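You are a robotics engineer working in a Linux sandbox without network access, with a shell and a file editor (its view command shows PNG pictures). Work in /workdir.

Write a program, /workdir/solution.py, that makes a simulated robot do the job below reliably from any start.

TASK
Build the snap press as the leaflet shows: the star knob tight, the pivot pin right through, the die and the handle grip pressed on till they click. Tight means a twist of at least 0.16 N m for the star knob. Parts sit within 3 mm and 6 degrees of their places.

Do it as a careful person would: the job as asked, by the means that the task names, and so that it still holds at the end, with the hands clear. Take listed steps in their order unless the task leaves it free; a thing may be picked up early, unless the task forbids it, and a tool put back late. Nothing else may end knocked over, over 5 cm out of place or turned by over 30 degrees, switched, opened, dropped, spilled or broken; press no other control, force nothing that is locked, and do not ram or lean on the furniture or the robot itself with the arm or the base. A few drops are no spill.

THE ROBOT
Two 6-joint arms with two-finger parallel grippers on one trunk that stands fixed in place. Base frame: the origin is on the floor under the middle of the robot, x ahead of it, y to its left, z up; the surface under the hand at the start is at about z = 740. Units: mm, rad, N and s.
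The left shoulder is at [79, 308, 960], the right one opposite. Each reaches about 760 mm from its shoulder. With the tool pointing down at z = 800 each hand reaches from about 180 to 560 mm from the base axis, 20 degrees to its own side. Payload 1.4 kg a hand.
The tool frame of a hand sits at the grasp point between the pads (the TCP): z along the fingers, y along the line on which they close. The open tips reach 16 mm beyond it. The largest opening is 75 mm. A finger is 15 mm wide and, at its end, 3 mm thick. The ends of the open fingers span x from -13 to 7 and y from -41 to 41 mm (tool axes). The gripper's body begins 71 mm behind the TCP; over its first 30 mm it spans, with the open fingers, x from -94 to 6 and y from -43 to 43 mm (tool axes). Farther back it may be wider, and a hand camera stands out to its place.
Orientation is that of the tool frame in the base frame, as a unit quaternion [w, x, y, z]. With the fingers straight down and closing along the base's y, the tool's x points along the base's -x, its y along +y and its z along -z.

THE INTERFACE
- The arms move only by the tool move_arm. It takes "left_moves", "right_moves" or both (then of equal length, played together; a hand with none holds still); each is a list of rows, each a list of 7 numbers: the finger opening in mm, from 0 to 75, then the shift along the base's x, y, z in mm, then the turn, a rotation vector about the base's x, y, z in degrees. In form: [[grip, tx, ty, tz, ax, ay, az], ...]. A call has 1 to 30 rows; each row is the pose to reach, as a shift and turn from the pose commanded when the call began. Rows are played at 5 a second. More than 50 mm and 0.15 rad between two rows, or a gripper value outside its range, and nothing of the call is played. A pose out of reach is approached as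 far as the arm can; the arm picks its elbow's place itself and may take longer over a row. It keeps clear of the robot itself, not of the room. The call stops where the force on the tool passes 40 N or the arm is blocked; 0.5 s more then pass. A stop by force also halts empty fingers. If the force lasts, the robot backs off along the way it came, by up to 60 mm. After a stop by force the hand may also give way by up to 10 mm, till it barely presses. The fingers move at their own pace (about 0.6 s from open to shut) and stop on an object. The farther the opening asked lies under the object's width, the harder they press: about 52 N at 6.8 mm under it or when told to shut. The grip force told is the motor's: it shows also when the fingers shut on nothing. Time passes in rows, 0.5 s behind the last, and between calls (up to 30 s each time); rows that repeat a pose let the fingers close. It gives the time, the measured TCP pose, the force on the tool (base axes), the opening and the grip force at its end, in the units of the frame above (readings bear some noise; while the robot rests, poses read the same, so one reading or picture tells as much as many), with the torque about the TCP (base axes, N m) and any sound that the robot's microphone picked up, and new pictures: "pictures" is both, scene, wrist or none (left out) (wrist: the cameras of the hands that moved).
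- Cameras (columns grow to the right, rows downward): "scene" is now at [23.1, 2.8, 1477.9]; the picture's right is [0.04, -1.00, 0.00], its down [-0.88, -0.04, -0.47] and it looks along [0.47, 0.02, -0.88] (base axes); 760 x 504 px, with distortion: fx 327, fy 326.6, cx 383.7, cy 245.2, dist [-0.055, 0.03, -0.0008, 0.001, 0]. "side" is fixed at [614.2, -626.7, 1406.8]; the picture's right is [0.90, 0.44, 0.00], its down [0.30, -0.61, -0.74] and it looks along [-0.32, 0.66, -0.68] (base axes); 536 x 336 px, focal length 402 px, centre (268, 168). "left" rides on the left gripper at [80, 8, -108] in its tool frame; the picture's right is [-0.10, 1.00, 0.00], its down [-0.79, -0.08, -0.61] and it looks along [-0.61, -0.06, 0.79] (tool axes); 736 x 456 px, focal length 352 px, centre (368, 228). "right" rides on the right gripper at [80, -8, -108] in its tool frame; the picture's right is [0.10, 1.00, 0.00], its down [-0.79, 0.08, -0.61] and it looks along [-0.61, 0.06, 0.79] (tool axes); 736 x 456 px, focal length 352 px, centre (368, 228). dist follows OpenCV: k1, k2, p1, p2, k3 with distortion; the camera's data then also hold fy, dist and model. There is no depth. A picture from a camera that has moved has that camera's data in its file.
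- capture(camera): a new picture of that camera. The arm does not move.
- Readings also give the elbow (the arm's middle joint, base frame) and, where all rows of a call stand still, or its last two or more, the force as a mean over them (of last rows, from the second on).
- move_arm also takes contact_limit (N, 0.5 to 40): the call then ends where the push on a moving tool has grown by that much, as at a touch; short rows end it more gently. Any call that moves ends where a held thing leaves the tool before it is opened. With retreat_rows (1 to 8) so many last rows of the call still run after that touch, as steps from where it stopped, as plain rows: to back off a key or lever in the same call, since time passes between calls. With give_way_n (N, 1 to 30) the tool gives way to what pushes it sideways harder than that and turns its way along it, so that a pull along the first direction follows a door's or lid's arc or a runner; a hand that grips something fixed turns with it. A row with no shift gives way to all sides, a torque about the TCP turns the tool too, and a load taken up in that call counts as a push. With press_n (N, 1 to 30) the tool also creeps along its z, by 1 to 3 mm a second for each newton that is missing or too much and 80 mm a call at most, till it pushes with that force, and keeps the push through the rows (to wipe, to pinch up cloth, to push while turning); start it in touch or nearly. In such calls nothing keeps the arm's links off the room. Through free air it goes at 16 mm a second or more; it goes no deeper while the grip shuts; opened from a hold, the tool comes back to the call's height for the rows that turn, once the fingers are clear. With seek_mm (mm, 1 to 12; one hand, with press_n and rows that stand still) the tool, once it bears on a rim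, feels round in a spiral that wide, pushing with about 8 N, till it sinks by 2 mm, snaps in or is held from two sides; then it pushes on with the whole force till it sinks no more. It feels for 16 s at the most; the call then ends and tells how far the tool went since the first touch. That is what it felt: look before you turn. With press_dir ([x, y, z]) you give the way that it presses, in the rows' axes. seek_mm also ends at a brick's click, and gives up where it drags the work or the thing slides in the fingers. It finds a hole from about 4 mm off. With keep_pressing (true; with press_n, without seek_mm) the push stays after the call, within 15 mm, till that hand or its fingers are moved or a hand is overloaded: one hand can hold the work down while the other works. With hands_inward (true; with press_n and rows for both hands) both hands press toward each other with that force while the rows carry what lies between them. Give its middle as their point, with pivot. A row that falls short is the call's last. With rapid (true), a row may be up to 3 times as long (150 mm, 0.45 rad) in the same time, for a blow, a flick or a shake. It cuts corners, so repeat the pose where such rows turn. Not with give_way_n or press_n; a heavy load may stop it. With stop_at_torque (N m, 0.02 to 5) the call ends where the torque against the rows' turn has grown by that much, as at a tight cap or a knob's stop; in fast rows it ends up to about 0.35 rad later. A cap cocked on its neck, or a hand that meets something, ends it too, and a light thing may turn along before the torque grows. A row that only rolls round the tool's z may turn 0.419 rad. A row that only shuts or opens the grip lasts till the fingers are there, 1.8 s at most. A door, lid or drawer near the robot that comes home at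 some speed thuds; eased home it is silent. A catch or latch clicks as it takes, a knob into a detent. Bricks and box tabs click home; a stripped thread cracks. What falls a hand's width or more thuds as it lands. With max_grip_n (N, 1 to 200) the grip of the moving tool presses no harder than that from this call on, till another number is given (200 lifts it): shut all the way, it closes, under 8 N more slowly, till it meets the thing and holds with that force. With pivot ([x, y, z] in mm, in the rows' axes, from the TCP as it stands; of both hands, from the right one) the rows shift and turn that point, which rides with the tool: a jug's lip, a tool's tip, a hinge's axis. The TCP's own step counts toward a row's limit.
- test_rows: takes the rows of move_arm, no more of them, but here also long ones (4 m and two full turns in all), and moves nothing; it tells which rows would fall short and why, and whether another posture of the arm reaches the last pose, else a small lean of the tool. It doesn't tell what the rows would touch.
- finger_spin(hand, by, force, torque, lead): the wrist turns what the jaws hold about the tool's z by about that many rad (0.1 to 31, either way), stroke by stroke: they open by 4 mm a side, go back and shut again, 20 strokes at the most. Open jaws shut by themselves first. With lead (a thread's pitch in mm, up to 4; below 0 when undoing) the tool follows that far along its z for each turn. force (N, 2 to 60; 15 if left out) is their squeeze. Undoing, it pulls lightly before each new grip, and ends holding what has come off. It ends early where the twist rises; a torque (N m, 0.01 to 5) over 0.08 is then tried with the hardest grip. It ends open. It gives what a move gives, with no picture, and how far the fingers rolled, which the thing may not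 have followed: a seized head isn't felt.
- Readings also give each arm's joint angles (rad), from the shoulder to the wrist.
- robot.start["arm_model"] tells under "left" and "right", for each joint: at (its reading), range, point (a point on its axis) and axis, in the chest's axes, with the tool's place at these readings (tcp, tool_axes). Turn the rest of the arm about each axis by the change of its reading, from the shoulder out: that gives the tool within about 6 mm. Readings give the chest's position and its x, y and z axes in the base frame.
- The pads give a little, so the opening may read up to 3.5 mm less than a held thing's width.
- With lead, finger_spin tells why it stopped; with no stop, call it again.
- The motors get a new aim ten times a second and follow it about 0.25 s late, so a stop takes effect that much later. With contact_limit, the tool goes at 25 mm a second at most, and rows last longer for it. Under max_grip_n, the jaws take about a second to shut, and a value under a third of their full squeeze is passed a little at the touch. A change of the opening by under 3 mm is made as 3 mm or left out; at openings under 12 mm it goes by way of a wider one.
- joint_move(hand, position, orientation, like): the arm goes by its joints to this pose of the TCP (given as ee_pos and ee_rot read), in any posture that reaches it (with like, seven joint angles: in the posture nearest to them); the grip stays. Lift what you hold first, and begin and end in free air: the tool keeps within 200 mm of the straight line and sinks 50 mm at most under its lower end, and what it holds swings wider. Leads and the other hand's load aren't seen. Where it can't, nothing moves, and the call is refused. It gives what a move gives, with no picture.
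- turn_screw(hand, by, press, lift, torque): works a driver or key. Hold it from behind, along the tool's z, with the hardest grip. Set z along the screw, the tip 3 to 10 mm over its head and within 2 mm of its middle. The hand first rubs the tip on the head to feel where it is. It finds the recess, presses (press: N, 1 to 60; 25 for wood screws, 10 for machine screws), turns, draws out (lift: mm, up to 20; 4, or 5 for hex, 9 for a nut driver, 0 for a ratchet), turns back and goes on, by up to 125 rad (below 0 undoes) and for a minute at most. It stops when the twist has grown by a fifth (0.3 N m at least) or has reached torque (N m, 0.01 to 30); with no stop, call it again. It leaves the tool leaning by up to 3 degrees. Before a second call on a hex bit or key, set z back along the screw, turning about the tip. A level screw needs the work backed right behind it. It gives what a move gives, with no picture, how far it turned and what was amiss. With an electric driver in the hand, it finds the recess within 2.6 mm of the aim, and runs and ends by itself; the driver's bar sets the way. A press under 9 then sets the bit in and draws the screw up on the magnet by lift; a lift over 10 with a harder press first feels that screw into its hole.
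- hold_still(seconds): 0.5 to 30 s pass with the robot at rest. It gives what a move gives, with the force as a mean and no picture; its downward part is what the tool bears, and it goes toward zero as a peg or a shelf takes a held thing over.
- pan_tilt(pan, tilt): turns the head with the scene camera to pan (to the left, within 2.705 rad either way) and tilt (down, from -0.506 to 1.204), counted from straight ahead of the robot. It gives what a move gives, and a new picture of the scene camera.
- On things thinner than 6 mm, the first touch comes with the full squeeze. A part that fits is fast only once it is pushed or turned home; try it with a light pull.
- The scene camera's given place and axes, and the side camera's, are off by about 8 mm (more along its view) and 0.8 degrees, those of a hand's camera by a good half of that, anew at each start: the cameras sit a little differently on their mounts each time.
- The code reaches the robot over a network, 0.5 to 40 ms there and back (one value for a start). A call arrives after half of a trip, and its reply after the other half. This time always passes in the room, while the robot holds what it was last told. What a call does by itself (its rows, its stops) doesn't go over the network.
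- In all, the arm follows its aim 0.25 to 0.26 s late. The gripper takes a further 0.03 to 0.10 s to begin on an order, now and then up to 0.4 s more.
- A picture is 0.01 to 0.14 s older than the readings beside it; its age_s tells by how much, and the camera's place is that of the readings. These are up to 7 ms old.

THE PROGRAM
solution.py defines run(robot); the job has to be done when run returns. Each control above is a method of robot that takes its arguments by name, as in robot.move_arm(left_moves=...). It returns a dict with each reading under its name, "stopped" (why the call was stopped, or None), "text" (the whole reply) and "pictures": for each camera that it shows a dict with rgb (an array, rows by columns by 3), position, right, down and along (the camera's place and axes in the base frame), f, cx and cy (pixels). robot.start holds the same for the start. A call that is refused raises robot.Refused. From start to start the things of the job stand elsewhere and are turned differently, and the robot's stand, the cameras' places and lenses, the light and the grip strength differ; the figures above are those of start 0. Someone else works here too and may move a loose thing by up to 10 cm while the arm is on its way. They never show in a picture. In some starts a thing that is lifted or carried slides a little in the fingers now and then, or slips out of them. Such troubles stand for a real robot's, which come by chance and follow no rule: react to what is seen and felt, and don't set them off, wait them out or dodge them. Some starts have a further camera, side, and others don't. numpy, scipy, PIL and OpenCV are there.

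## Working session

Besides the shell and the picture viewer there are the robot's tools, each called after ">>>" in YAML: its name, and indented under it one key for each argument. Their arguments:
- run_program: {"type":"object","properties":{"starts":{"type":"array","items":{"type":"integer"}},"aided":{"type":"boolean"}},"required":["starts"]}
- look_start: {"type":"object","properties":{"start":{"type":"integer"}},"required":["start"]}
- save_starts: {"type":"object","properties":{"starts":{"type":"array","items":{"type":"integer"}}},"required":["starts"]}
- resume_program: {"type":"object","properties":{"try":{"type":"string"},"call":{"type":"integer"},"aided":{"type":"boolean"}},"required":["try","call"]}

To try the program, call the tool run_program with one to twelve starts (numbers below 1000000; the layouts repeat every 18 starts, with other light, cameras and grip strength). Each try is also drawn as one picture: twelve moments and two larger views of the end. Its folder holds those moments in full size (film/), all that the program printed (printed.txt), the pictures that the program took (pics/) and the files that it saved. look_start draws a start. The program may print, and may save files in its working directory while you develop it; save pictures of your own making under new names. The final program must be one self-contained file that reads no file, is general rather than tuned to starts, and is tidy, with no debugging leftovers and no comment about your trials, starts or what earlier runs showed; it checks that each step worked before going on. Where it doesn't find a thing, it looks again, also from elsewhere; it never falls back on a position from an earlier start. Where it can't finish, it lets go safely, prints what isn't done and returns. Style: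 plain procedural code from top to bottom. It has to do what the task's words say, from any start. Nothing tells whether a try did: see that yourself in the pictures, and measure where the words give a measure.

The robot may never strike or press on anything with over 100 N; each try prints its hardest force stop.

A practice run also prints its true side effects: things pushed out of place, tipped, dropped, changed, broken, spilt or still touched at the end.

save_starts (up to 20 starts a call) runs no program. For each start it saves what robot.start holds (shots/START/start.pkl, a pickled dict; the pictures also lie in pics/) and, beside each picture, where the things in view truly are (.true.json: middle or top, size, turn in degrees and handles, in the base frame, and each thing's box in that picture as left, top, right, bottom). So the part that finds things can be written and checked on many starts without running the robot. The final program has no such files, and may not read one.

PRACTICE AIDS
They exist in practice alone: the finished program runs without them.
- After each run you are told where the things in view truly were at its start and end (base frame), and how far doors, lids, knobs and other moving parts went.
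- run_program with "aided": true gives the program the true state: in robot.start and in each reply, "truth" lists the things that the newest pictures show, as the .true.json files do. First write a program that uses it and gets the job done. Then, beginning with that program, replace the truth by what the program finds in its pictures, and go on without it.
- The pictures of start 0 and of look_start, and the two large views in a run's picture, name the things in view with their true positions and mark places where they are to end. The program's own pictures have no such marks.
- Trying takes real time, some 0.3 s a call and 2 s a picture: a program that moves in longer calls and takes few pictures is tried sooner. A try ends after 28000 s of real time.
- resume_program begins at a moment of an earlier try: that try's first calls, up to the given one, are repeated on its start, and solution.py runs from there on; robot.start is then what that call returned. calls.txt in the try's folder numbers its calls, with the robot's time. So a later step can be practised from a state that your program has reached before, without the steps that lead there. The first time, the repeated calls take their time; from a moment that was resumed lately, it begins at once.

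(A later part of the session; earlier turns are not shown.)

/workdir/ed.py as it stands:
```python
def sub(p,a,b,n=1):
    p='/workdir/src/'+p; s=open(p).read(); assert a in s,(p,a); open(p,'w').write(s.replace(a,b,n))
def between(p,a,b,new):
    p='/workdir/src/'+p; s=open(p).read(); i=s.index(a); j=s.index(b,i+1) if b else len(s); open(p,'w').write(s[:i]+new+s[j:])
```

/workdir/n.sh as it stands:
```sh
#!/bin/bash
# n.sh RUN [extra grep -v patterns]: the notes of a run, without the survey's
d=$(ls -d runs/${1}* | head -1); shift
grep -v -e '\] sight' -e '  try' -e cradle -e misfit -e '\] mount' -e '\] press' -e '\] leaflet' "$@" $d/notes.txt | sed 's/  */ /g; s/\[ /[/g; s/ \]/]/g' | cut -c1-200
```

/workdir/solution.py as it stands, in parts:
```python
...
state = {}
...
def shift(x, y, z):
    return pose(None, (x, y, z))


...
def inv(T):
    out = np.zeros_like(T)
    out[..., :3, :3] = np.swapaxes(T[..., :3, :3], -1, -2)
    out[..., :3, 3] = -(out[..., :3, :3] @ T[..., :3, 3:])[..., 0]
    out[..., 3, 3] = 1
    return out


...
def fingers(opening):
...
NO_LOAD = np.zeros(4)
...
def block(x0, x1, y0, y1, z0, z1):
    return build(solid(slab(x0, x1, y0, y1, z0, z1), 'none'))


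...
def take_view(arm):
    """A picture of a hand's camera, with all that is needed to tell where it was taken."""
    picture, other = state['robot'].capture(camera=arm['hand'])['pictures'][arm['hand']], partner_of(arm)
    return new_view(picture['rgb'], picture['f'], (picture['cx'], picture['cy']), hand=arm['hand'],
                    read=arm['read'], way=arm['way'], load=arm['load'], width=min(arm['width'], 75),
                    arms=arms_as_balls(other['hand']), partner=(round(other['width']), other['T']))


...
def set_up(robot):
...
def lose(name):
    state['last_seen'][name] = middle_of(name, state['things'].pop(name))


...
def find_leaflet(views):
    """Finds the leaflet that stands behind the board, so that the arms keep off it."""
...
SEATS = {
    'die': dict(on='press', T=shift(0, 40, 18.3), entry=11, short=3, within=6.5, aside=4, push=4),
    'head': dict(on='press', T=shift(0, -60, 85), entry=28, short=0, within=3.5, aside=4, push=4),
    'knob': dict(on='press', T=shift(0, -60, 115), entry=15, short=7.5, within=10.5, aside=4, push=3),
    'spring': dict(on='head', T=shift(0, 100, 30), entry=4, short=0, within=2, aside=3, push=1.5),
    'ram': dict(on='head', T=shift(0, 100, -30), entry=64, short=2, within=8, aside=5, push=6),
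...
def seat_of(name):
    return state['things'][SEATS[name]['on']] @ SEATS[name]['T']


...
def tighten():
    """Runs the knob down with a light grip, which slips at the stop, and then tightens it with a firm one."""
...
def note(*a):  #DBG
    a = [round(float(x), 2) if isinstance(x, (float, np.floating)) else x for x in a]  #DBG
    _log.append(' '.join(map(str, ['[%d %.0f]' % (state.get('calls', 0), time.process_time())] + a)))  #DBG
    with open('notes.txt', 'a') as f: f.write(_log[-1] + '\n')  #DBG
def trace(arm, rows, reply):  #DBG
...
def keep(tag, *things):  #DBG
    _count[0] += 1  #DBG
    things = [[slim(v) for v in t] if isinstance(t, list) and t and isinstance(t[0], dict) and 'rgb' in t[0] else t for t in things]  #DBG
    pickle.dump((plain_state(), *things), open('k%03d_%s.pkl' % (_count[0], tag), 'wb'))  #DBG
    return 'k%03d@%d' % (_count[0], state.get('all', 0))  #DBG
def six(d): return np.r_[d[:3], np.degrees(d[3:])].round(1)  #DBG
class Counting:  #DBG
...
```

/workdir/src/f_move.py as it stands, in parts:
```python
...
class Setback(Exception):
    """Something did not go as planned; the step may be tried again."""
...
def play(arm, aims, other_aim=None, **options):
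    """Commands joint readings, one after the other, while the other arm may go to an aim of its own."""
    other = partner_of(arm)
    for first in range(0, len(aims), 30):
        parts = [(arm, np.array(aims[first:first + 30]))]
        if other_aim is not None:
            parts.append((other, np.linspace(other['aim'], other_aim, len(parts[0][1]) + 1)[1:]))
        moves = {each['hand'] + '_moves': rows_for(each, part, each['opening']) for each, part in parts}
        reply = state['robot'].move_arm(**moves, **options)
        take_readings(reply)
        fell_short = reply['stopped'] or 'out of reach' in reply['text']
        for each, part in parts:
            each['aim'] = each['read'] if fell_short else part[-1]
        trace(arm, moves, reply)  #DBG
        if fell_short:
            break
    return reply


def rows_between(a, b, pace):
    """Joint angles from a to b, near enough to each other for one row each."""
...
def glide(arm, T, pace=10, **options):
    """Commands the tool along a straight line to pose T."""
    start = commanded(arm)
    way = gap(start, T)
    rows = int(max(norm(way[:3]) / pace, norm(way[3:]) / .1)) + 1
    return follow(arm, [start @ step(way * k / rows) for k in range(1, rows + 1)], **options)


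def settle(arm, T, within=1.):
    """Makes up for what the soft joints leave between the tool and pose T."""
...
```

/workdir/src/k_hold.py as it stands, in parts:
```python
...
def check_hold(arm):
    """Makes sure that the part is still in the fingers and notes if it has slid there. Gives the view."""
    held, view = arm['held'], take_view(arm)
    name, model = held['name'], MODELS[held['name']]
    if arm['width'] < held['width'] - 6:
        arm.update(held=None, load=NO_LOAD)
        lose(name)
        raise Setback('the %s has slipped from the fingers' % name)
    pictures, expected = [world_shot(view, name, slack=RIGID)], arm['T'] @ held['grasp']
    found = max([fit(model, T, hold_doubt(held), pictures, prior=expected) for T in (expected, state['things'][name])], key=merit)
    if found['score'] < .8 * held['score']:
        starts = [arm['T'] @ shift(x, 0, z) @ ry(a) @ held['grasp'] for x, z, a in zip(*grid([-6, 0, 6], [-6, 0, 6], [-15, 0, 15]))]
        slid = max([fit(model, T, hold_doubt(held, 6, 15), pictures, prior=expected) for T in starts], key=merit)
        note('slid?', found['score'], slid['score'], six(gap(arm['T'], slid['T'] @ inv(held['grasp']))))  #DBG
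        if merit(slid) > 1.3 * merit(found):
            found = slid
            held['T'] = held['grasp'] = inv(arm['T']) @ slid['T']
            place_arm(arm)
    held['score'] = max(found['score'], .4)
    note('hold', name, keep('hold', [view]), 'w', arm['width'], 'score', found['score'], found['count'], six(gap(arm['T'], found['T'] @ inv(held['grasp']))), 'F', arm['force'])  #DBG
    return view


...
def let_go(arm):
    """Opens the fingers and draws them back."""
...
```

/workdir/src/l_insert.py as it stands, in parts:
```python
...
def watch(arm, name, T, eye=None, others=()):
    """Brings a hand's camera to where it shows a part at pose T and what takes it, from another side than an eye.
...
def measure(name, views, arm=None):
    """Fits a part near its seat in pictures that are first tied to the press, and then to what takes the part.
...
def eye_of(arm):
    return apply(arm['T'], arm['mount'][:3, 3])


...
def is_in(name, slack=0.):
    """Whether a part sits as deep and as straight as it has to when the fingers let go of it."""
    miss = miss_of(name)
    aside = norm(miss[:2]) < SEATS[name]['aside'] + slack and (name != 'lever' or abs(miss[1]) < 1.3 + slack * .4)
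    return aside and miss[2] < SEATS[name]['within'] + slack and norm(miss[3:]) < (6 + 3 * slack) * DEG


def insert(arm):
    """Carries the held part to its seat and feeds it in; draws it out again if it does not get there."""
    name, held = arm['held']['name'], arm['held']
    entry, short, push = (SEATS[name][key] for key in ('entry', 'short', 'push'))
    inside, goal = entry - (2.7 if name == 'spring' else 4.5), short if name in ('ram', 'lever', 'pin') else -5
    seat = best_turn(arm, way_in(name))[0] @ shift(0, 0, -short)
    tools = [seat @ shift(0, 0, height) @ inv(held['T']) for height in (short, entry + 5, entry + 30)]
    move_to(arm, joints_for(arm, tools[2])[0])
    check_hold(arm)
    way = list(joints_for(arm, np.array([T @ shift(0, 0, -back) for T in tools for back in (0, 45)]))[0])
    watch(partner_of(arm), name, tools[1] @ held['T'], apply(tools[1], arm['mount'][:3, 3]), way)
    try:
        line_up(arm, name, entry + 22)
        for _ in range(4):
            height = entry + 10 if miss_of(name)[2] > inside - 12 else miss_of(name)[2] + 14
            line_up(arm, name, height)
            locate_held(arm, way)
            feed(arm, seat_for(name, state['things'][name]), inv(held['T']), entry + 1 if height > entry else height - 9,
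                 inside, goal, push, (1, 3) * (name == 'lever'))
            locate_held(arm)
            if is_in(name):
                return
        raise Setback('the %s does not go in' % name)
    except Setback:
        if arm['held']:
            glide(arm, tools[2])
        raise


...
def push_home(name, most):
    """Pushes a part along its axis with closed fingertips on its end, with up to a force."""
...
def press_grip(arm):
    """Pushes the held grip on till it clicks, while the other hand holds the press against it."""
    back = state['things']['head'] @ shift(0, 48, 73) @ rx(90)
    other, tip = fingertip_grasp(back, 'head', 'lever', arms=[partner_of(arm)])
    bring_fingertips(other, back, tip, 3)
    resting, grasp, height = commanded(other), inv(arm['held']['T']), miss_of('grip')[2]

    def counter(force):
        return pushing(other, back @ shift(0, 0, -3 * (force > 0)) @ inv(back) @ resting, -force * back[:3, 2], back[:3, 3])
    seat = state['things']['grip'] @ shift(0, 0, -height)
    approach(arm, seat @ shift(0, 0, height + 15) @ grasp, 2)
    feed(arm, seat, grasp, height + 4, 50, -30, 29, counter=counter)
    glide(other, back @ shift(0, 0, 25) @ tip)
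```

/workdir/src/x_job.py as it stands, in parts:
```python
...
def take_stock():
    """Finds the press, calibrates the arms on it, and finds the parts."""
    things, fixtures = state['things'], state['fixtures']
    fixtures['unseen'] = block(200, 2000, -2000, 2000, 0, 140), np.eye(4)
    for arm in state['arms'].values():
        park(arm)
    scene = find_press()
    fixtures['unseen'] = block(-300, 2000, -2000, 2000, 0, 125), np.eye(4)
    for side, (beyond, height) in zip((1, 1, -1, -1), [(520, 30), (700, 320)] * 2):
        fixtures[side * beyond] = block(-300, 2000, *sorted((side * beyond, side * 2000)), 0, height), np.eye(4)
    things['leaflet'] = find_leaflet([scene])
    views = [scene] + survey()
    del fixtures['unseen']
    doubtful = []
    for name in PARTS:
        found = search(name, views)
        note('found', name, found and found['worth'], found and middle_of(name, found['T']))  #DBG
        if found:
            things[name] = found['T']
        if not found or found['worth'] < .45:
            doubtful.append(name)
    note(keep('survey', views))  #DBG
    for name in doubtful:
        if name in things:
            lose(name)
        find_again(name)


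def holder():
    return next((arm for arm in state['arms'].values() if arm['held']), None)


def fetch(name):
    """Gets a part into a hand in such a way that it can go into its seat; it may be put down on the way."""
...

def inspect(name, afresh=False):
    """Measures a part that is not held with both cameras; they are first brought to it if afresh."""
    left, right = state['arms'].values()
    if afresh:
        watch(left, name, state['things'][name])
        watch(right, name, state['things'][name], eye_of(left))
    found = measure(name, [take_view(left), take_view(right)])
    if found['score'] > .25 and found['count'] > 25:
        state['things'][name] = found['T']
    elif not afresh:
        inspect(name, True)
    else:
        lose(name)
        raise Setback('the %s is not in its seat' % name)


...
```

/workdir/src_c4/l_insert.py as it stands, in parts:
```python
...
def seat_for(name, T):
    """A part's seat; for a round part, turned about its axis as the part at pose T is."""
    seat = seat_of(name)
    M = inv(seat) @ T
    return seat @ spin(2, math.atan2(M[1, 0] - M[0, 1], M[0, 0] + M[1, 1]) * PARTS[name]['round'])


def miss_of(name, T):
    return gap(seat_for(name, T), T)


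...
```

>>> resume_program:
  try: "028_start22"
  call: 836

```text
start 22: the program ran to its end; ended at 1123 s after 76 calls; force stops 0; side effects: none; picture: runs/031_start22/film.png
truly, at the start (base frame, mm): press head middle [572.0, -143.0, 792.0], turned -99.0 degrees; return spring middle [303.0, 2.0, 759.0], turned -112.0 degrees; press ram middle [519.0, 298.0, 794.0], turned -19.0 degrees; press lever middle [430.0, -237.0, 769.0], turned 71.0 degrees; pivot pin middle [350.0, -280.0, 767.0], turned -90.0 degrees; lower die middle [362.0, 314.0, 761.0], turned -107.0 degrees; star knob middle [381.0, -223.0, 760.0], turned -46.0 degrees; handle grip middle [435.0, 220.0, 766.0], turned 177.0 degrees; snap press work board middle [435.0, 0.0, 759.0], turned -90.0 degrees; snap press base middle [485.0, 3.0, 814.0], turned -90.0 degrees
truly, at the end (base frame, mm): press head middle [485.0, -10.0, 877.0], turned -90.0 degrees; return spring middle [485.0, 40.0, 874.0], turned -70.0 degrees; press ram middle [485.0, 40.0, 850.0], turned -48.0 degrees; press lever middle [486.0, 56.0, 906.0], turned 90.0 degrees; pivot pin middle [481.0, 3.0, 907.0], turned -85.0 degrees; lower die middle [485.0, 41.0, 779.0], turned -147.0 degrees; star knob middle [485.0, -59.0, 875.0], turned -4.0 degrees; handle grip middle [486.0, 128.0, 905.0], turned 179.0 degrees; snap press base middle [485.0, 3.0, 814.0], turned -90.0 degrees; snap press work board middle [435.0, 0.0, 759.0], turned -90.0 degrees; snap press leaflet middle [760.0, -74.0, 873.0], turned -87.0 degrees; folded orange pouch middle [460.0, 565.0, 749.0], turned -96.0 degrees; coiled strap middle [360.0, 581.0, 749.0], turned 90.0 degrees
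```

```bash
cd /workdir; ./n.sh 031 -e anchor -e '\] hold' | cut -c1-170 | sed -n '1,70p'
```

```text
[694 0] restored 836 [array([-0., 0., 0., 0., -0., -0.]), array([0., -0., -0., 0., 0., -0.])]
[697 2] watch [83.59 -86.32 92.58] own [-126.61 79.52 63.13] 844
[701 2] measure grip k098@847 0.73 [110, 109] [0.77 0.72] by [-0.5 1.5 -1.2 0.3 0.3 -0.] seat [-0.6 -0.9 63.2 -0.6 -1.2 0.] sd [0.32 0.81 0.53]
[703 2] measure grip k100@851 0.73 [112, 108] [0.78 0.7] by [-0.1 -0.1 0.2 -0. -0. 0.] seat [-0.1 -0.1 65.5 0.1 -0. -0.] sd [0.33 0.83 0.53]
[707 2] measure grip k102@857 0.75 [111, 114] [0.79 0.73] by [-0.2 -0.2 0.1 -0. 0.1 0.] seat [0. 0.3 53.3 -0.1 -0.2 -0.] sd [0.31 0.82 0.46]
[709 4] watch [-100.99 -87.9 54.99] own [82.31 -93.24 97.48] 811
[709 4] measure grip k104@863 0.71 [110, 113, 137] [0.78 0.74 0.65] by [0.2 -1.1 -0. -0.2 -0.1 0.1] seat [-0.4 0.7 53.6 0.3 0.4 0.] sd [0.27 0.24 0.25]
[709 4] feed [-0. -0.8 53.6 -0.4 -0.2 0.] trails 3.6 f -2.4 F [-0.45 0.03 -0.2] w 21.5 19
[710 4] feed [-0.1 -1.2 51.7 -0.5 -0.3 0.1] trails 3.6 f -2.16 F [-1.08 -0.05 0.31] w 21.5 19
[711 4] feed [-0.2 -0.4 49.2 -0.1 -0. 0.3] trails 0.27 f -0.8 F [-0.68 1.58 0.71] w 21.5 19
[712 4] feed [0.3 -0.5 47.6 0. 0. 0.4] trails 1.12 f -0.8 F [-1.45 0.29 0.61] w 21.5 19
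[713 4] feed [0. -0.5 44.6 -0.2 0.2 -0.2] trails 1.12 f -0.99 F [-0.33 0.43 -0.3] w 21.5 19
[714 4] feed [0.3 -0. 42. 0. 0. 0.] trails 1.12 f -1.04 F [-1.01 -0.33 0.21] w 21.5 19
[715 4] feed [0.2 -0.1 39.6 0.1 -0. 0.2] trails 1.12 f -0.99 F [-1.39 -0.57 0.61] w 21.5 19
[716 4] feed [-0.2 0.5 37.3 0. 0.1 0.1] trails 1.12 f -0.93 F [-1.75 -1.17 0.41] w 21.5 19
[717 4] feed [0.6 0.5 33.4 -0.1 -0.2 -0.2] trails 1.12 f -0.45 F [-0.63 0.5 0.8] w 21.5 19
[718 4] feed [1.9 -0.3 27.8 -0.1 -0.4 -0.1] trails 1.12 f -0.73 F [0.36 1.77 0.6] w 21.5 19
[719 4] feed [1.4 0.1 23.1 -0.3 -0.3 -0.4] trails 1.12 f -0.6 F [-0.52 0.08 1.6] w 21.5 19
[720 4] feed [1.4 -0.1 17.6 -0.4 -0.3 -0.4] trails 1.12 f -0.79 F [-0.5 -0.05 -0.1] w 21.5 19
[721 4] feed [1.1 0.3 13.9 -0.3 -0.2 -0.4] trails 1.12 f -0.26 F [-0.06 0.27 1.] w 21.5 19
[722 4] feed [1.6 -0.2 7.3 -0.4 -0.4 -0.4] trails 1.12 f -0.92 F [-0.84 -0.43 0.7] w 21.5 19
[723 4] feed [1.3 0.2 2.3 -0.2 -0.3 -0.2] trails 1.12 f -0.89 F [-2.05 0.07 0.61] w 21.5 19
[724 4] feed [0.5 0.2 -1.3 -0.2 -0. -0.2] trails 1.12 f -0.34 F [-1.3 0.55 0.41] w 21.5 19
[725 4] feed [-0.3 0.9 -1.5 0.1 0.4 -0.4] trails 1.12 f 1.57 F [0. -0.23 3.] w 21.5 19
[726 4] feed [0. 1. -2.5 0.1 0.2 -0.4] trails 1.12 f 3.16 F [0.34 -1.24 5.5] w 21.5 19
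[728 4] eased [0.5 0.4 -0.1 0.1 0.1 -0.1] [-0.69 -1.34 -1.1]
[728 4] measure grip k106@884 0.78 [111, 144] [0.79 0.79] by [2.2 -0.7 0. 0. -0.7 0.2] seat [-2.3 -1.4 0.7 -0.2 0.4 0.] sd [0.73 0.23 0.3]
[728 4] fingertip right 0.93 13.13
[737 5] feed [1.1 -1. 14.7 0.1 -0.2 0.2] trails 2.78 f -2.4 F [-0.53 -0.28 -0.69] w 21.5 19
[738 5] feed [1.3 -0.7 12.2 0. -0.2 0.1] trails 2.78 f -1.4 F [-1.59 -1.49 0.33] w 21.5 19
[739 5] feed [1.2 -1.2 6.7 -0.1 -0.3 0.2] trails 0.75 f -0.8 F [0.35 0.96 0.59] w 21.5 19
[740 5] feed [1.9 -1.2 2.9 -0.3 -0.5 0.1] trails 0.75 f -0.31 F [-0.95 -0.82 0.32] w 21.5 19
[741 5] feed [-0.3 -0.6 1.2 -0.2 0.1 0.1] trails 0.75 f 1.02 F [-0.91 -0.01 1.62] w 21.5 19
[742 5] feed [-0.2 -0.2 0.5 -0. -0.1 0.1] trails 0.75 f 2.74 F [0.59 0.5 2.99] w 21.5 19
[743 5] feed [-0.1 0.1 -0.4 0.1 0. 0.] trails 0.75 f 4.37 F [-0.52 -0.21 4.71] w 21.5 19
[744 5] feed [0. 0.6 -1. 0.2 -0. -0.] trails 0.75 f 6.12 F [-1.94 -0.36 8.64] w 21.5 19
[745 5] feed [0.6 0.1 -2. 0.2 -0.1 0.1] trails 0.75 f 7.74 F [-0.66 0.98 9.21] w 21.5 19
[746 5] feed [1. 0.1 -2.8 0.3 -0.1 0.] trails 0.75 f 9.4 F [0.94 0.28 11.28] w 21.5 19
[747 5] TEXT ['heard: snap'] {}
[747 5] feed [2.1 -0.6 -3.8 0.1 -0.5 0.1] trails 0.75 f 11.03 F [0.42 -1.38 12.2] w 21.5 19
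[749 5] eased [-0.2 -0.3 -0.6 0.1 0.2 0.] [0.61 -0.14 -0.61]
[753 5] measure grip k107@912 0.76 [91, 17] [0.83 0.58] by [-2.1 -0.1 1.1 0.6 1. -0.2] seat [-4.3 1. -1.2 -0.6 -2.5 0.] sd [0.87 0.99 1.2]
[753 5] DONE grip k108@912 [3.2 -3.1 -1.2 1.8 1.9 0.] True
```

```bash
cd /workdir; ls runs/031_start22/film | tr '\n' ' '; python3 -c "
import cv2
im=cv2.imread('runs/031_start22/film.png'); print(im.shape); h=im.shape[0]
cv2.imwrite('v/a.png',cv2.resize(im[h//2:],None,fx=.8,fy=.8,interpolation=cv2.INTER_AREA))"
```

```text
00_1057s.png 01_1057s.png 02_1057s.png 03_1113s.png 04_1113s.png 05_1113s.png 06_1113s.png 07_1113s.png 08_1113s.png 09_1123s.png 10_1123s.png 11_1123s.png (1000, 1280, 3)
```

View /workdir/v/a.png

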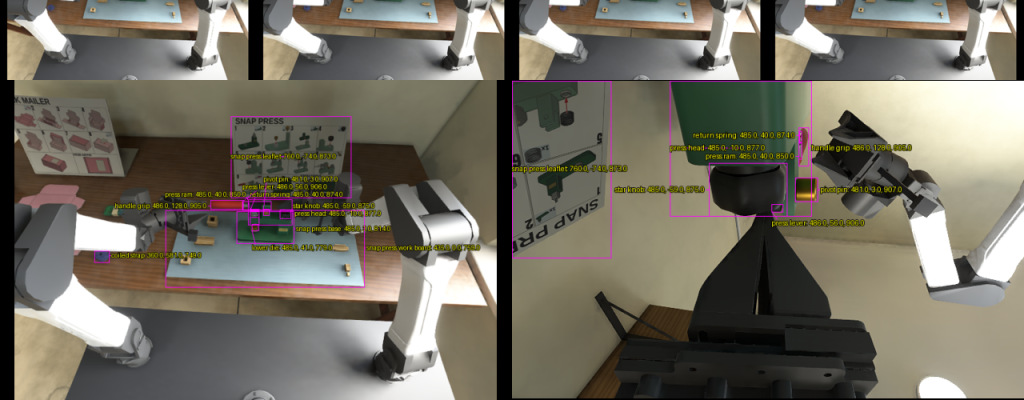

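```bash
cd /workdir; cat > e.py <<'E'
from ed import *
sub('f_move.py',"""        trace(arm, moves, reply)  #DBG
""","""        trace(arm, moves, reply)  #DBG
        if arm['held'] and arm['width'] < arm['held']['width'] - 6:
            name = arm['held']['name']
            arm.update(held=None, load=NO_LOAD)
            lose(name)
            raise Setback('the %s has slipped from the fingers' % name)
""")
sub('k_hold.py','''"""Makes sure that the part is still in the fingers and notes if it has slid there. Gives the view."""''','''"""Looks at the held part and notes if it has slid in the fingers. Gives the view."""''')
between('k_hold.py',"    if arm['width'] < held['width'] - 6:","    pictures, expected","")
sub('l_insert.py',"""            if is_in(name):
                return
""","""            if is_in(name):
                if name == 'grip' and not state['clicked']:
                    press_grip(arm)
                return
""")
sub('l_insert.py',"""    glide(other, back @ shift(0, 0, 25) @ tip)
""","""    glide(other, back @ shift(0, 0, 25) @ tip)
    straight = seat_of('lever') @ inv(state['things']['lever'])
    settle(arm, straight @ seat_for('grip', state['things']['grip']) @ shift(0, 0, miss_of('grip')[2]) @ grasp, 1.5)
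    state['things']['lever'] = seat_of('lever')
""")
sub('x_job.py',"""    things['leaflet'] = find_leaflet([scene])
""","""    leaflet = find_leaflet([scene])
    if leaflet is None:
        fixtures['leaflet'] = block(190, 2000, -2000, 2000, 0, 280), np.eye(4)
    else:
        things['leaflet'] = leaflet
""")
between('x_job.py',"def inspect(",None,'''def inspect(name, afresh=True):
    """Measures a part in its seat with both cameras; unless afresh, first from where they are."""
    left, right = state['arms'].values()
    for move in (afresh, True, True):
        if move:
            watch(left, name, state['things'][name], eye_of(left))
            watch(right, name, state['things'][name], eye_of(left))
        found = measure(name, [take_view(left), take_view(right)])
        if found['score'] > .25 and found['count'] > 25:
            state['things'][name] = found['T']
            return
    lose(name)
    raise Setback('the %s is not in its seat' % name)


def finish(name):
    """Presses or screws home a part that has been put into its seat, and checks it."""
    if name == 'knob':
        tighten()
        inspect(name)
    if name == 'pin' and miss_of(name)[2] > 1.5 or name == 'die' and not state['clicked']:
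        push_home(name, 29 if name == 'die' else 2.9)
        inspect(name)
    if miss_of(name)[2] > 2.8 and not (name in ('die', 'grip') and state['clicked']):
        raise Setback('the %s is not home' % name)


def seems_in(name):
    return not holder() and name in state['things'] and is_in(name, 1)


def fit_part(name):
    """Puts a part into its place, from wherever it is."""
    if seems_in(name):
        inspect(name)
    if not seems_in(name):
        arm = fetch(name)
        state['clicked'] = False
        insert(arm)
        let_go(arm)
        inspect(name, afresh=False)
        if not seems_in(name):
            raise Setback('the %s has not stayed in its seat' % name)
    finish(name)
    note('DONE', name, keep('done'), six(miss_of(name)), state['clicked'])  #DBG
''')
E
python3 e.py; cat > src/z_run.py <<'E'


def attempt(action, *arguments):
    """Does a step and tells whether it worked."""
    try:
        action(*arguments)
        return True
    except (Setback, state['robot'].Refused) as setback:
        print('Setback:', setback)
        note('SETBACK', setback, keep('setback'))  #DBG
        return False


def empty_hands():
    for _ in range(3):
        if holder():
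            attempt(put_down, holder(), None)


def build_press(to_do):
    """Fits the parts in their order, and strikes each off the list when it is in."""
    depends_on = {'ram': 'spring', 'pin': 'lever'}
    setbacks = dict.fromkeys(to_do, 0)
    while to_do and max(setbacks.values()) < 7:
        name = to_do[0]
        if attempt(fit_part, name):
            to_do.pop(0)
            continue
        setbacks[name] += 1
        if holder() and (setbacks[name] > 1 or name in depends_on):
            empty_hands()
            if name in depends_on:
                to_do.insert(0, depends_on[name])


def run(robot):
    robot = Counting(robot)  #DBG
    set_up(robot)
    to_do = list(SEATS) + ['pin']      # the pin is checked once more after the grip has been pressed on
    if attempt(take_stock):
        build_press(to_do)
    empty_hands()
    for arm in state['arms'].values():
        attempt(park, arm)
    print('Not done: ' + ', '.join(dict.fromkeys(to_do)) if to_do else 'The press is built.')
E
./build.sh; python3 -c "import ast;ast.parse(open('solution.py').read())"
```

```text
(no output)
```

>>> run_program:
  starts: [40,41,43]

```text
start 40: the program crashed; ended at 447 s after 346 calls; force stops 0; side effects: press knob is still touched; picture: runs/032_start40/film.png
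truly, at the start (base frame, mm): press head middle [572.0, -143.0, 792.0], turned -99.0 degrees; return spring middle [303.0, 2.0, 759.0], turned -112.0 degrees; press ram middle [519.0, 298.0, 794.0], turned -19.0 degrees; press lever middle [430.0, -237.0, 769.0], turned 71.0 degrees; pivot pin middle [350.0, -280.0, 767.0], turned -90.0 degrees; lower die middle [362.0, 314.0, 761.0], turned -107.0 degrees; star knob middle [381.0, -223.0, 760.0], turned -46.0 degrees; handle grip middle [435.0, 220.0, 766.0], turned 177.0 degrees; snap press work board middle [435.0, 0.0, 759.0], turned -90.0 degrees; snap press base middle [485.0, 2.0, 814.0], turned -90.0 degrees
truly, at the end (base frame, mm): press head middle [485.0, -10.0, 877.0], turned -90.0 degrees; return spring middle [303.0, 2.0, 759.0], turned -112.0 degrees; press ram middle [519.0, 298.0, 794.0], turned -19.0 degrees; press lever middle [430.0, -237.0, 769.0], turned 73.0 degrees; pivot pin middle [350.0, -280.0, 767.0], turned -90.0 degrees; lower die middle [485.0, 40.0, 779.0], turned -142.0 degrees; star knob middle [485.0, -60.0, 883.0], turned -16.0 degrees; handle grip middle [435.0, 220.0, 766.0], turned 177.0 degrees; snap press base middle [485.0, 2.0, 814.0], turned -90.0 degrees; snap press work board middle [435.0, 0.0, 759.0], turned -90.0 degrees; snap press leaflet middle [760.0, -74.0, 873.0], turned -87.0 degrees; coiled strap middle [361.0, 581.0, 749.0], turned 90.0 degrees; folded orange pouch middle [460.0, 565.0, 749.0], turned -96.0 degrees; pink mailer right inner wall middle [410.0, 706.0, 741.0], turned to 0.0 degrees (shut 90.0, open 0.0); pink mailer right wall top middle [410.0, 740.0, 741.0], turned to 0.0 degrees (shut 90.0, open 0.0); pink mailer right front ear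 middle [324.0, 783.0, 741.0], turned to -0.0 degrees (shut 90.0, open 0.0)
truly, parts that move: pink mailer right front ear turns from 90 (shut) to 0 (open) degrees: -0 at the start, -0 to -0 on the way, -0 at the end; pink mailer right inner wall turns from 90 (shut) to 0 (open) degrees: 0 at the start, 0 to 0 on the way, 0 at the end; pink mailer right wall top turns from 90 (shut) to 0 (open) degrees: 0 at the start, 0 to 0 on the way, 0 at the end; pink mailer right outer wall turns from 90 (shut) to 0 (open) degrees: -0 at the start, -0 to -0 on the way, -0 at the end
Setback: no free way for the right arm
Traceback (most recent call last):
  File "solution.py", line 2348, in run
    build_press(to_do)
    ~~~~~~~~~~~^^^^^^^
  File "solution.py", line 2333, in build_press
    if attempt(fit_part, name):
       ~~~~~~~^^^^^^^^^^^^^^^^
  File "solution.py", line 2313, in attempt
    action(*arguments)
    ~~~~~~^^^^^^^^^^^^
  File "solution.py", line 2257, in fit_part
    finish(name)
    ~~~~~~^^^^^^
  File "solution.py", line 2232, in finish
    tighten()
    ~~~~~~~^^
  File "solution.py", line 2147, in tighten
    free += [arm['moment'][2]] * (len(free) < 8 and height > 3)
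            ~~~~~~~~~~~~~~~~~~~^~~~~~~~~~~~~~~~~~~~~~~~~~~~~~~~
TypeError: can't multiply sequence by non-int of type 'numpy.bool'

start 41: the program crashed; ended at 488 s after 384 calls; force stops 0; side effects: press knob is still touched; picture: runs/032_start41/film.png
truly, at the start (base frame, mm): press head middle [346.0, 83.0, 792.0], turned -108.0 degrees; return spring middle [555.0, 380.0, 759.0], turned 64.0 degrees; press ram middle [611.0, 138.0, 794.0], turned 148.0 degrees; press lever middle [480.0, -137.0, 769.0], turned 81.0 degrees; pivot pin middle [400.0, -180.0, 767.0], turned -90.0 degrees; lower die middle [416.0, 412.0, 761.0], turned -5.0 degrees; star knob middle [363.0, -97.0, 760.0], turned 48.0 degrees; handle grip middle [485.0, 320.0, 766.0], turned 177.0 degrees; snap press work board middle [485.0, 100.0, 759.0], turned -90.0 degrees; snap press base middle [535.0, 103.0, 814.0], turned -90.0 degrees
truly, at the end (base frame, mm): press head middle [535.0, 90.0, 877.0], turned -90.0 degrees; return spring middle [555.0, 380.0, 759.0], turned 64.0 degrees; press ram middle [611.0, 138.0, 794.0], turned 148.0 degrees; press lever middle [480.0, -137.0, 769.0], turned 73.0 degrees; pivot pin middle [400.0, -180.0, 767.0], turned -90.0 degrees; lower die middle [535.0, 140.0, 779.0], turned -36.0 degrees; star knob middle [535.0, 40.0, 883.0], turned -167.0 degrees; handle grip middle [485.0, 320.0, 766.0], turned 177.0 degrees; snap press base middle [535.0, 103.0, 814.0], turned -90.0 degrees; snap press work board middle [485.0, 100.0, 759.0], turned -90.0 degrees; snap press leaflet middle [796.0, 114.0, 873.0], turned -102.0 degrees; coiled strap middle [410.0, 681.0, 749.0], turned 90.0 degrees; folded orange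 pouch middle [510.0, 665.0, 749.0], turned -96.0 degrees
truly, parts that move: pink mailer right inner wall turns from 90 (shut) to 0 (open) degrees: 0 at the start, 0 to 0 on the way, 0 at the end; pink mailer right lid wing turns from 90 (shut) to 0 (open) degrees: 0 at the start, 0 to 0 on the way, 0 at the end; pink mailer right outer wall turns from 90 (shut) to 0 (open) degrees: -0 at the start, -0 to -0 on the way, -0 at the end; pink mailer right front ear turns from 90 (shut) to 0 (open) degrees: -0 at the start, -0 to -0 on the way, -0 at the end
Setback: the left arm does not reach far enough
Traceback (most recent call last):
  File "solution.py", line 2348, in run
    build_press(to_do)
    ~~~~~~~~~~~^^^^^^^
  File "solution.py", line 2333, in build_press
    if attempt(fit_part, name):
       ~~~~~~~^^^^^^^^^^^^^^^^
  File "solution.py", line 2313, in attempt
    action(*arguments)
    ~~~~~~^^^^^^^^^^^^
  File "solution.py", line 2257, in fit_part
    finish(name)
    ~~~~~~^^^^^^
  File "solution.py", line 2232, in finish
    tighten()
    ~~~~~~~^^
  File "solution.py", line 2147, in tighten
    free += [arm['moment'][2]] * (len(free) < 8 and height > 3)
            ~~~~~~~~~~~~~~~~~~~^~~~~~~~~~~~~~~~~~~~~~~~~~~~~~~~
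TypeError: can't multiply sequence by non-int of type 'numpy.bool'

start 43: the program crashed; ended at 375 s after 282 calls; force stops 0; side effects: press knob is still touched; picture: runs/032_start43/film.png
truly, at the start (base frame, mm): press head middle [563.0, -268.0, 792.0], turned -53.0 degrees; return spring middle [358.0, 97.0, 759.0], turned 57.0 degrees; press ram middle [385.0, 177.0, 794.0], turned -143.0 degrees; press lever middle [430.0, -187.0, 769.0], turned 72.0 degrees; pivot pin middle [350.0, -230.0, 767.0], turned -90.0 degrees; lower die middle [278.0, 357.0, 752.0], turned -162.0 degrees; star knob middle [277.0, -205.0, 751.0], turned -124.0 degrees; handle grip middle [435.0, 270.0, 766.0], turned 178.0 degrees; snap press work board middle [435.0, 50.0, 759.0], turned -90.0 degrees; snap press base middle [485.0, 52.0, 814.0], turned -90.0 degrees
truly, at the end (base frame, mm): press head middle [485.0, 40.0, 877.0], turned -90.0 degrees; return spring middle [358.0, 97.0, 759.0], turned 57.0 degrees; press ram middle [385.0, 177.0, 794.0], turned -143.0 degrees; press lever middle [430.0, -187.0, 769.0], turned 76.0 degrees; pivot pin middle [350.0, -230.0, 767.0], turned -90.0 degrees; lower die middle [485.0, 90.0, 779.0], turned -154.0 degrees; star knob middle [485.0, -10.0, 883.0], turned 147.0 degrees; handle grip middle [435.0, 270.0, 766.0], turned 177.0 degrees; snap press base middle [485.0, 52.0, 814.0], turned -90.0 degrees; snap press work board middle [435.0, 50.0, 759.0], turned -90.0 degrees; snap press leaflet middle [724.0, 110.0, 873.0], turned -97.0 degrees; coiled strap middle [361.0, 631.0, 749.0], turned 90.0 degrees; folded orange pouch middle [460.0, 615.0, 749.0], turned -96.0 degrees
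truly, parts that move: pink mailer right inner wall turns from 90 (shut) to 0 (open) degrees: 0 at the start, 0 to 0 on the way, 0 at the end; pink mailer right wall top turns from 90 (shut) to 0 (open) degrees: 0 at the start, 0 to 0 on the way, 0 at the end
Traceback (most recent call last):
  File "solution.py", line 2348, in run
    build_press(to_do)
    ~~~~~~~~~~~^^^^^^^
  File "solution.py", line 2333, in build_press
    if attempt(fit_part, name):
       ~~~~~~~^^^^^^^^^^^^^^^^
  File "solution.py", line 2313, in attempt
    action(*arguments)
    ~~~~~~^^^^^^^^^^^^
  File "solution.py", line 2257, in fit_part
    finish(name)
    ~~~~~~^^^^^^
  File "solution.py", line 2232, in finish
    tighten()
    ~~~~~~~^^
  File "solution.py", line 2147, in tighten
    free += [arm['moment'][2]] * (len(free) < 8 and height > 3)
            ~~~~~~~~~~~~~~~~~~~^~~~~~~~~~~~~~~~~~~~~~~~~~~~~~~~
TypeError: can't multiply sequence by non-int of type 'numpy.bool'
```

```bash
cd /workdir; cat > n.sh <<'E'
#!/bin/bash
# n.sh RUN[_startN] [extra grep -v patterns]: the notes of a run, without the survey's
d=$(ls -d runs/${1}* | head -1); shift
grep -v -e '\] sight' -e '  try' -e cradle -e misfit -e '\] mount' -e '\] press' -e '\] leaflet' "$@" $d/notes.txt | sed 's/  */ /g; s/\[ /[/g; s/ \]/]/g' | cut -c1-200
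E
cat > s.sh <<'E'
#!/bin/bash
# s.sh RUN: short story of each try
for d in runs/${1}*; do echo "== $d"; grep -e SETBACK -e DONE -e 'put down' -e again -e STOP -e 'slid?' -e CRASH -e TEXT $d/notes.txt | sed 's/  */ /g; s/\[ /[/g; s/ \]/]/g' | cut -c1-130; done
E
chmod +x s.sh; ./s.sh 032; ./n.sh 032_start40 -e anchor -e feed -e '\] hold' | grep -B6 -A3 SETBACK| cut -c1-170;  ./n.sh 032_start41 -e anchor -e feed -e '\] hold' | grep -B8 -A3 SETBACK | cut -c1-170
```

```text
== runs/032_start40
[72 50] SETBACK no free way for the right arm k014@115
[95 53] TEXT ['heard: snap'] {}
[102 55] DONE die k017@154 [0.2 -0.6 -0.1 -3. -1.2 -0.] True
[150 61] DONE head k032@220 [0.2 -0.8 1.1 -1.7 -0.1 -0.] False
== runs/032_start41
[72 42] slid? 0.5 0.6 [-3.6 -0.2 0.7 0.2 11.7 0.2]
[97 43] TEXT ['heard: snap'] {}
[104 45] DONE die k017@154 [0.2 0.8 0.1 3. -0.8 -0.] True
[113 47] slid? 0.41 0.43 [-2. -0.1 -3. -0.1 -3.2 0.]
[149 52] DONE head k034@219 [-0.5 -0.8 0.5 -1.1 -0. -0.2] False
[164 55] slid? 0.1 0.4 [9.5 0.4 6.6 -0.2 -10.1 0.2]
[170 56] SETBACK the left arm does not reach far enough k040@246
[170 56] put down knob [-156.67 180.73 0.] 1.0
== runs/032_start43
[63 44] slid? 0.57 0.59 [-1.6 -0.1 1.7 0.1 0.2 0.]
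[83 44] TEXT ['heard: snap'] {}
[90 46] DONE die k017@140 [-0.3 0.5 0.3 2.2 0.9 -0.] True
[140 52] DONE head k034@210 [0.1 -0.2 0.7 -1.5 0.3 -0.2] False
[55 47] watch [-190.35 -34.23 26.39] own [-84.57 -228.46 22.89] 208
[55 47] measure die k010@94 0.65 [30, 28, 32] [0.63 0.72 0.69] by [0.8 -0.4 -1.2 -0.4 -0.9 -0.] seat [-1.2 -1.5 23.8 -1.3 1.6 0.] sd [0.45 0.26 0.24]
[69 47] eased [0.8 0.1 1.7 0.1 0.1 -0.1] [-1.34 0.21 -0.7]
[69 47] measure die k012@110 0.58 [32, 17] [0.66 0.56] by [-1.2 0.8 0.9 0.8 1.1 0.1] seat [0.9 -0.4 2.6 0.2 -1.5 -0.] sd [0.76 0.34 0.39]
[72 48] measure die k013@115 0.67 [39, 36] [0.74 0.68] by [0.8 -1.3 -1.2 -2.5 -3.4 0.5] seat [-0.6 0.1 1.3 -0.4 2.8 0.] sd [0.48 0.45 0.29]
[72 48] fingertip left 0.98 8.21
[72 50] SETBACK no free way for the right arm k014@115
[75 51] watch [21.28 -71.58 120.77] own [56.41 50.6 162.69] 433
[77 52] watch [-158.22 -27.32 32.77] own [18.69 -73.32 122.99] 612
[77 52] measure die k015@124 0.7 [61, 47] [0.75 0.7] by [-0.2 -0.2 -0.1 0.1 0.6 -0.5] seat [-0.5 0.4 1.2 -0. 2.3 -0.] sd [0.32 0.36 0.23]
[149 52] measure head k033@219 0.56 [202, 149] [0.44 0.75] by [-0.6 1.7 -1.1 -0. -1. -0.4] seat [-0.5 -0.8 0.5 -1.1 -0. -0.2] sd [0.3 0.66 0.71]
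[149 52] DONE head k034@219 [-0.5 -0.8 0.5 -1.1 -0. -0.2] False
[149 54] plan knob left direct score 1.0 start 1.0 goal 1.0 sure 1.0 w 31.0 lean 33.54 best [1. 1.] [1. 1.]
[152 54] last look knob k035@223 0.72 96 [-0.71 -0.23 0.35]
[162 54] at grasp [-1.5 1.1 -1.7 -0.2 -0.1 0.1] [-2.8 0.3 6.4] 31.4
[164 55] slid? 0.1 0.4 [9.5 0.4 6.6 -0.2 -10.1 0.2]
[166 55] watch [-93.05 -93.87 80.1] own [-132.4 7.74 72.17] 467
[169 56] measure knob k039@245 0.33 [120, 51] [0.44 0.11] by [-1.5 1.1 -0.5 0.1 -1.3 0.1] seat [-2.5 1.9 36.8 0.3 -0.9 -0.] sd [0.52 0.38 0.48]
[170 56] SETBACK the left arm does not reach far enough k040@246
[170 56] put down knob [-156.67 180.73 0.] 1.0
[184 57] down [1.7 2. 6.3 0.4 -0.4 0.3] [-4.8 1.51 19.9]
[187 57] lies 0.31 [4.1 0.4 0.3 -0. 0. -5.8]
```

```bash
cd /workdir; ./n.sh 032_start41 -e anchor | sed -n '/plan knob/,$p' | cut -c1-170 | head -24; python3 vk.py 032_start41 35,36,37,39 knob
```

```text
[149 54] plan knob left direct score 1.0 start 1.0 goal 1.0 sure 1.0 w 31.0 lean 33.54 best [1. 1.] [1. 1.]
[152 54] last look knob k035@223 0.72 96 [-0.71 -0.23 0.35]
[162 54] at grasp [-1.5 1.1 -1.7 -0.2 -0.1 0.1] [-2.8 0.3 6.4] 31.4
[163 54] hold knob k036@235 w 31.4 score 0.69 112 [0. 0. 0.1 0.1 0.5 0.1] F [1.3 -0.3 -3.]
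[164 55] slid? 0.1 0.4 [9.5 0.4 6.6 -0.2 -10.1 0.2]
[164 55] hold knob k037@237 w 30.4 score 0.4 118 [0. -0. 0. 0. 0. -0.] F [-1.8 0.7 -0.7]
[166 55] watch [-93.05 -93.87 80.1] own [-132.4 7.74 72.17] 467
[169 55] hold knob k038@244 w 30.4 score 0.41 118 [0.9 0. -1.5 0.1 -0.8 0.1] F [0.1 0.7 -0.6]
[169 56] measure knob k039@245 0.33 [120, 51] [0.44 0.11] by [-1.5 1.1 -0.5 0.1 -1.3 0.1] seat [-2.5 1.9 36.8 0.3 -0.9 -0.] sd [0.52 0.38 0.48]
[170 56] SETBACK the left arm does not reach far enough k040@246
[170 56] put down knob [-156.67 180.73 0.] 1.0
[171 56] hold knob k041@248 w 30.2 score 0.61 109 [-2.4 -0.1 6.4 0.1 9.3 0.2] F [0.6 0.6 -0.4]
[184 57] down [1.7 2. 6.3 0.4 -0.4 0.3] [-4.8 1.51 19.9]
[187 57] lies 0.31 [4.1 0.4 0.3 -0. 0. -5.8]
[187 58] plan knob left direct score 1.0 start 1.0 goal 1.0 sure 1.0 w 31.0 lean 33.58 best [1. 0.89] [1. 1.]
[190 58] last look knob k042@269 0.7 93 [0.3 -1.03 0.32]
[200 58] at grasp [-2.1 1.2 -0.9 -0.5 -0.5 -0.1] [-0.9 1.6 9.] 30.7
[201 58] hold knob k043@281 w 30.7 score 0.59 112 [-0.2 0.1 0.7 -0. 0.5 0.1] F [0.2 -0.2 -1.6]
[202 58] hold knob k044@283 w 30.7 score 0.65 113 [-0.1 0.1 0.6 -0.1 0.5 0.3] F [-1.9 2.2 -0.3]
[204 59] watch [-55.34 -123.8 -62.01] own [-133.48 8.22 60.69] 484
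[205 59] hold knob k045@288 w 30.7 score 0.61 113 [-0.1 0.1 0.6 0. 0.5 0.2] F [5.99 -3.71 1.4]
[205 60] measure knob k046@289 0.58 [110, 89] [0.66 0.52] by [2. -0.4 -2. 0.2 -0. -0.5] seat [1.9 -0.2 34.3 0.1 0.2 0.] sd [0.46 0.66 0.44]
[209 60] hold knob k047@294 w 30.7 score 0.64 113 [-0. 0.1 0.4 -0. 0.5 0.2] F [-2. 1.2 -1.5]
[209 60] measure knob k048@295 0.6 [111, 90] [0.67 0.55] by [-0.3 -0.7 0.1 -0. 0.2 0.1] seat [-0.3 -1.1 36.9 0.2 -0. -0.] sd [0.41 0.31 0.37]
```

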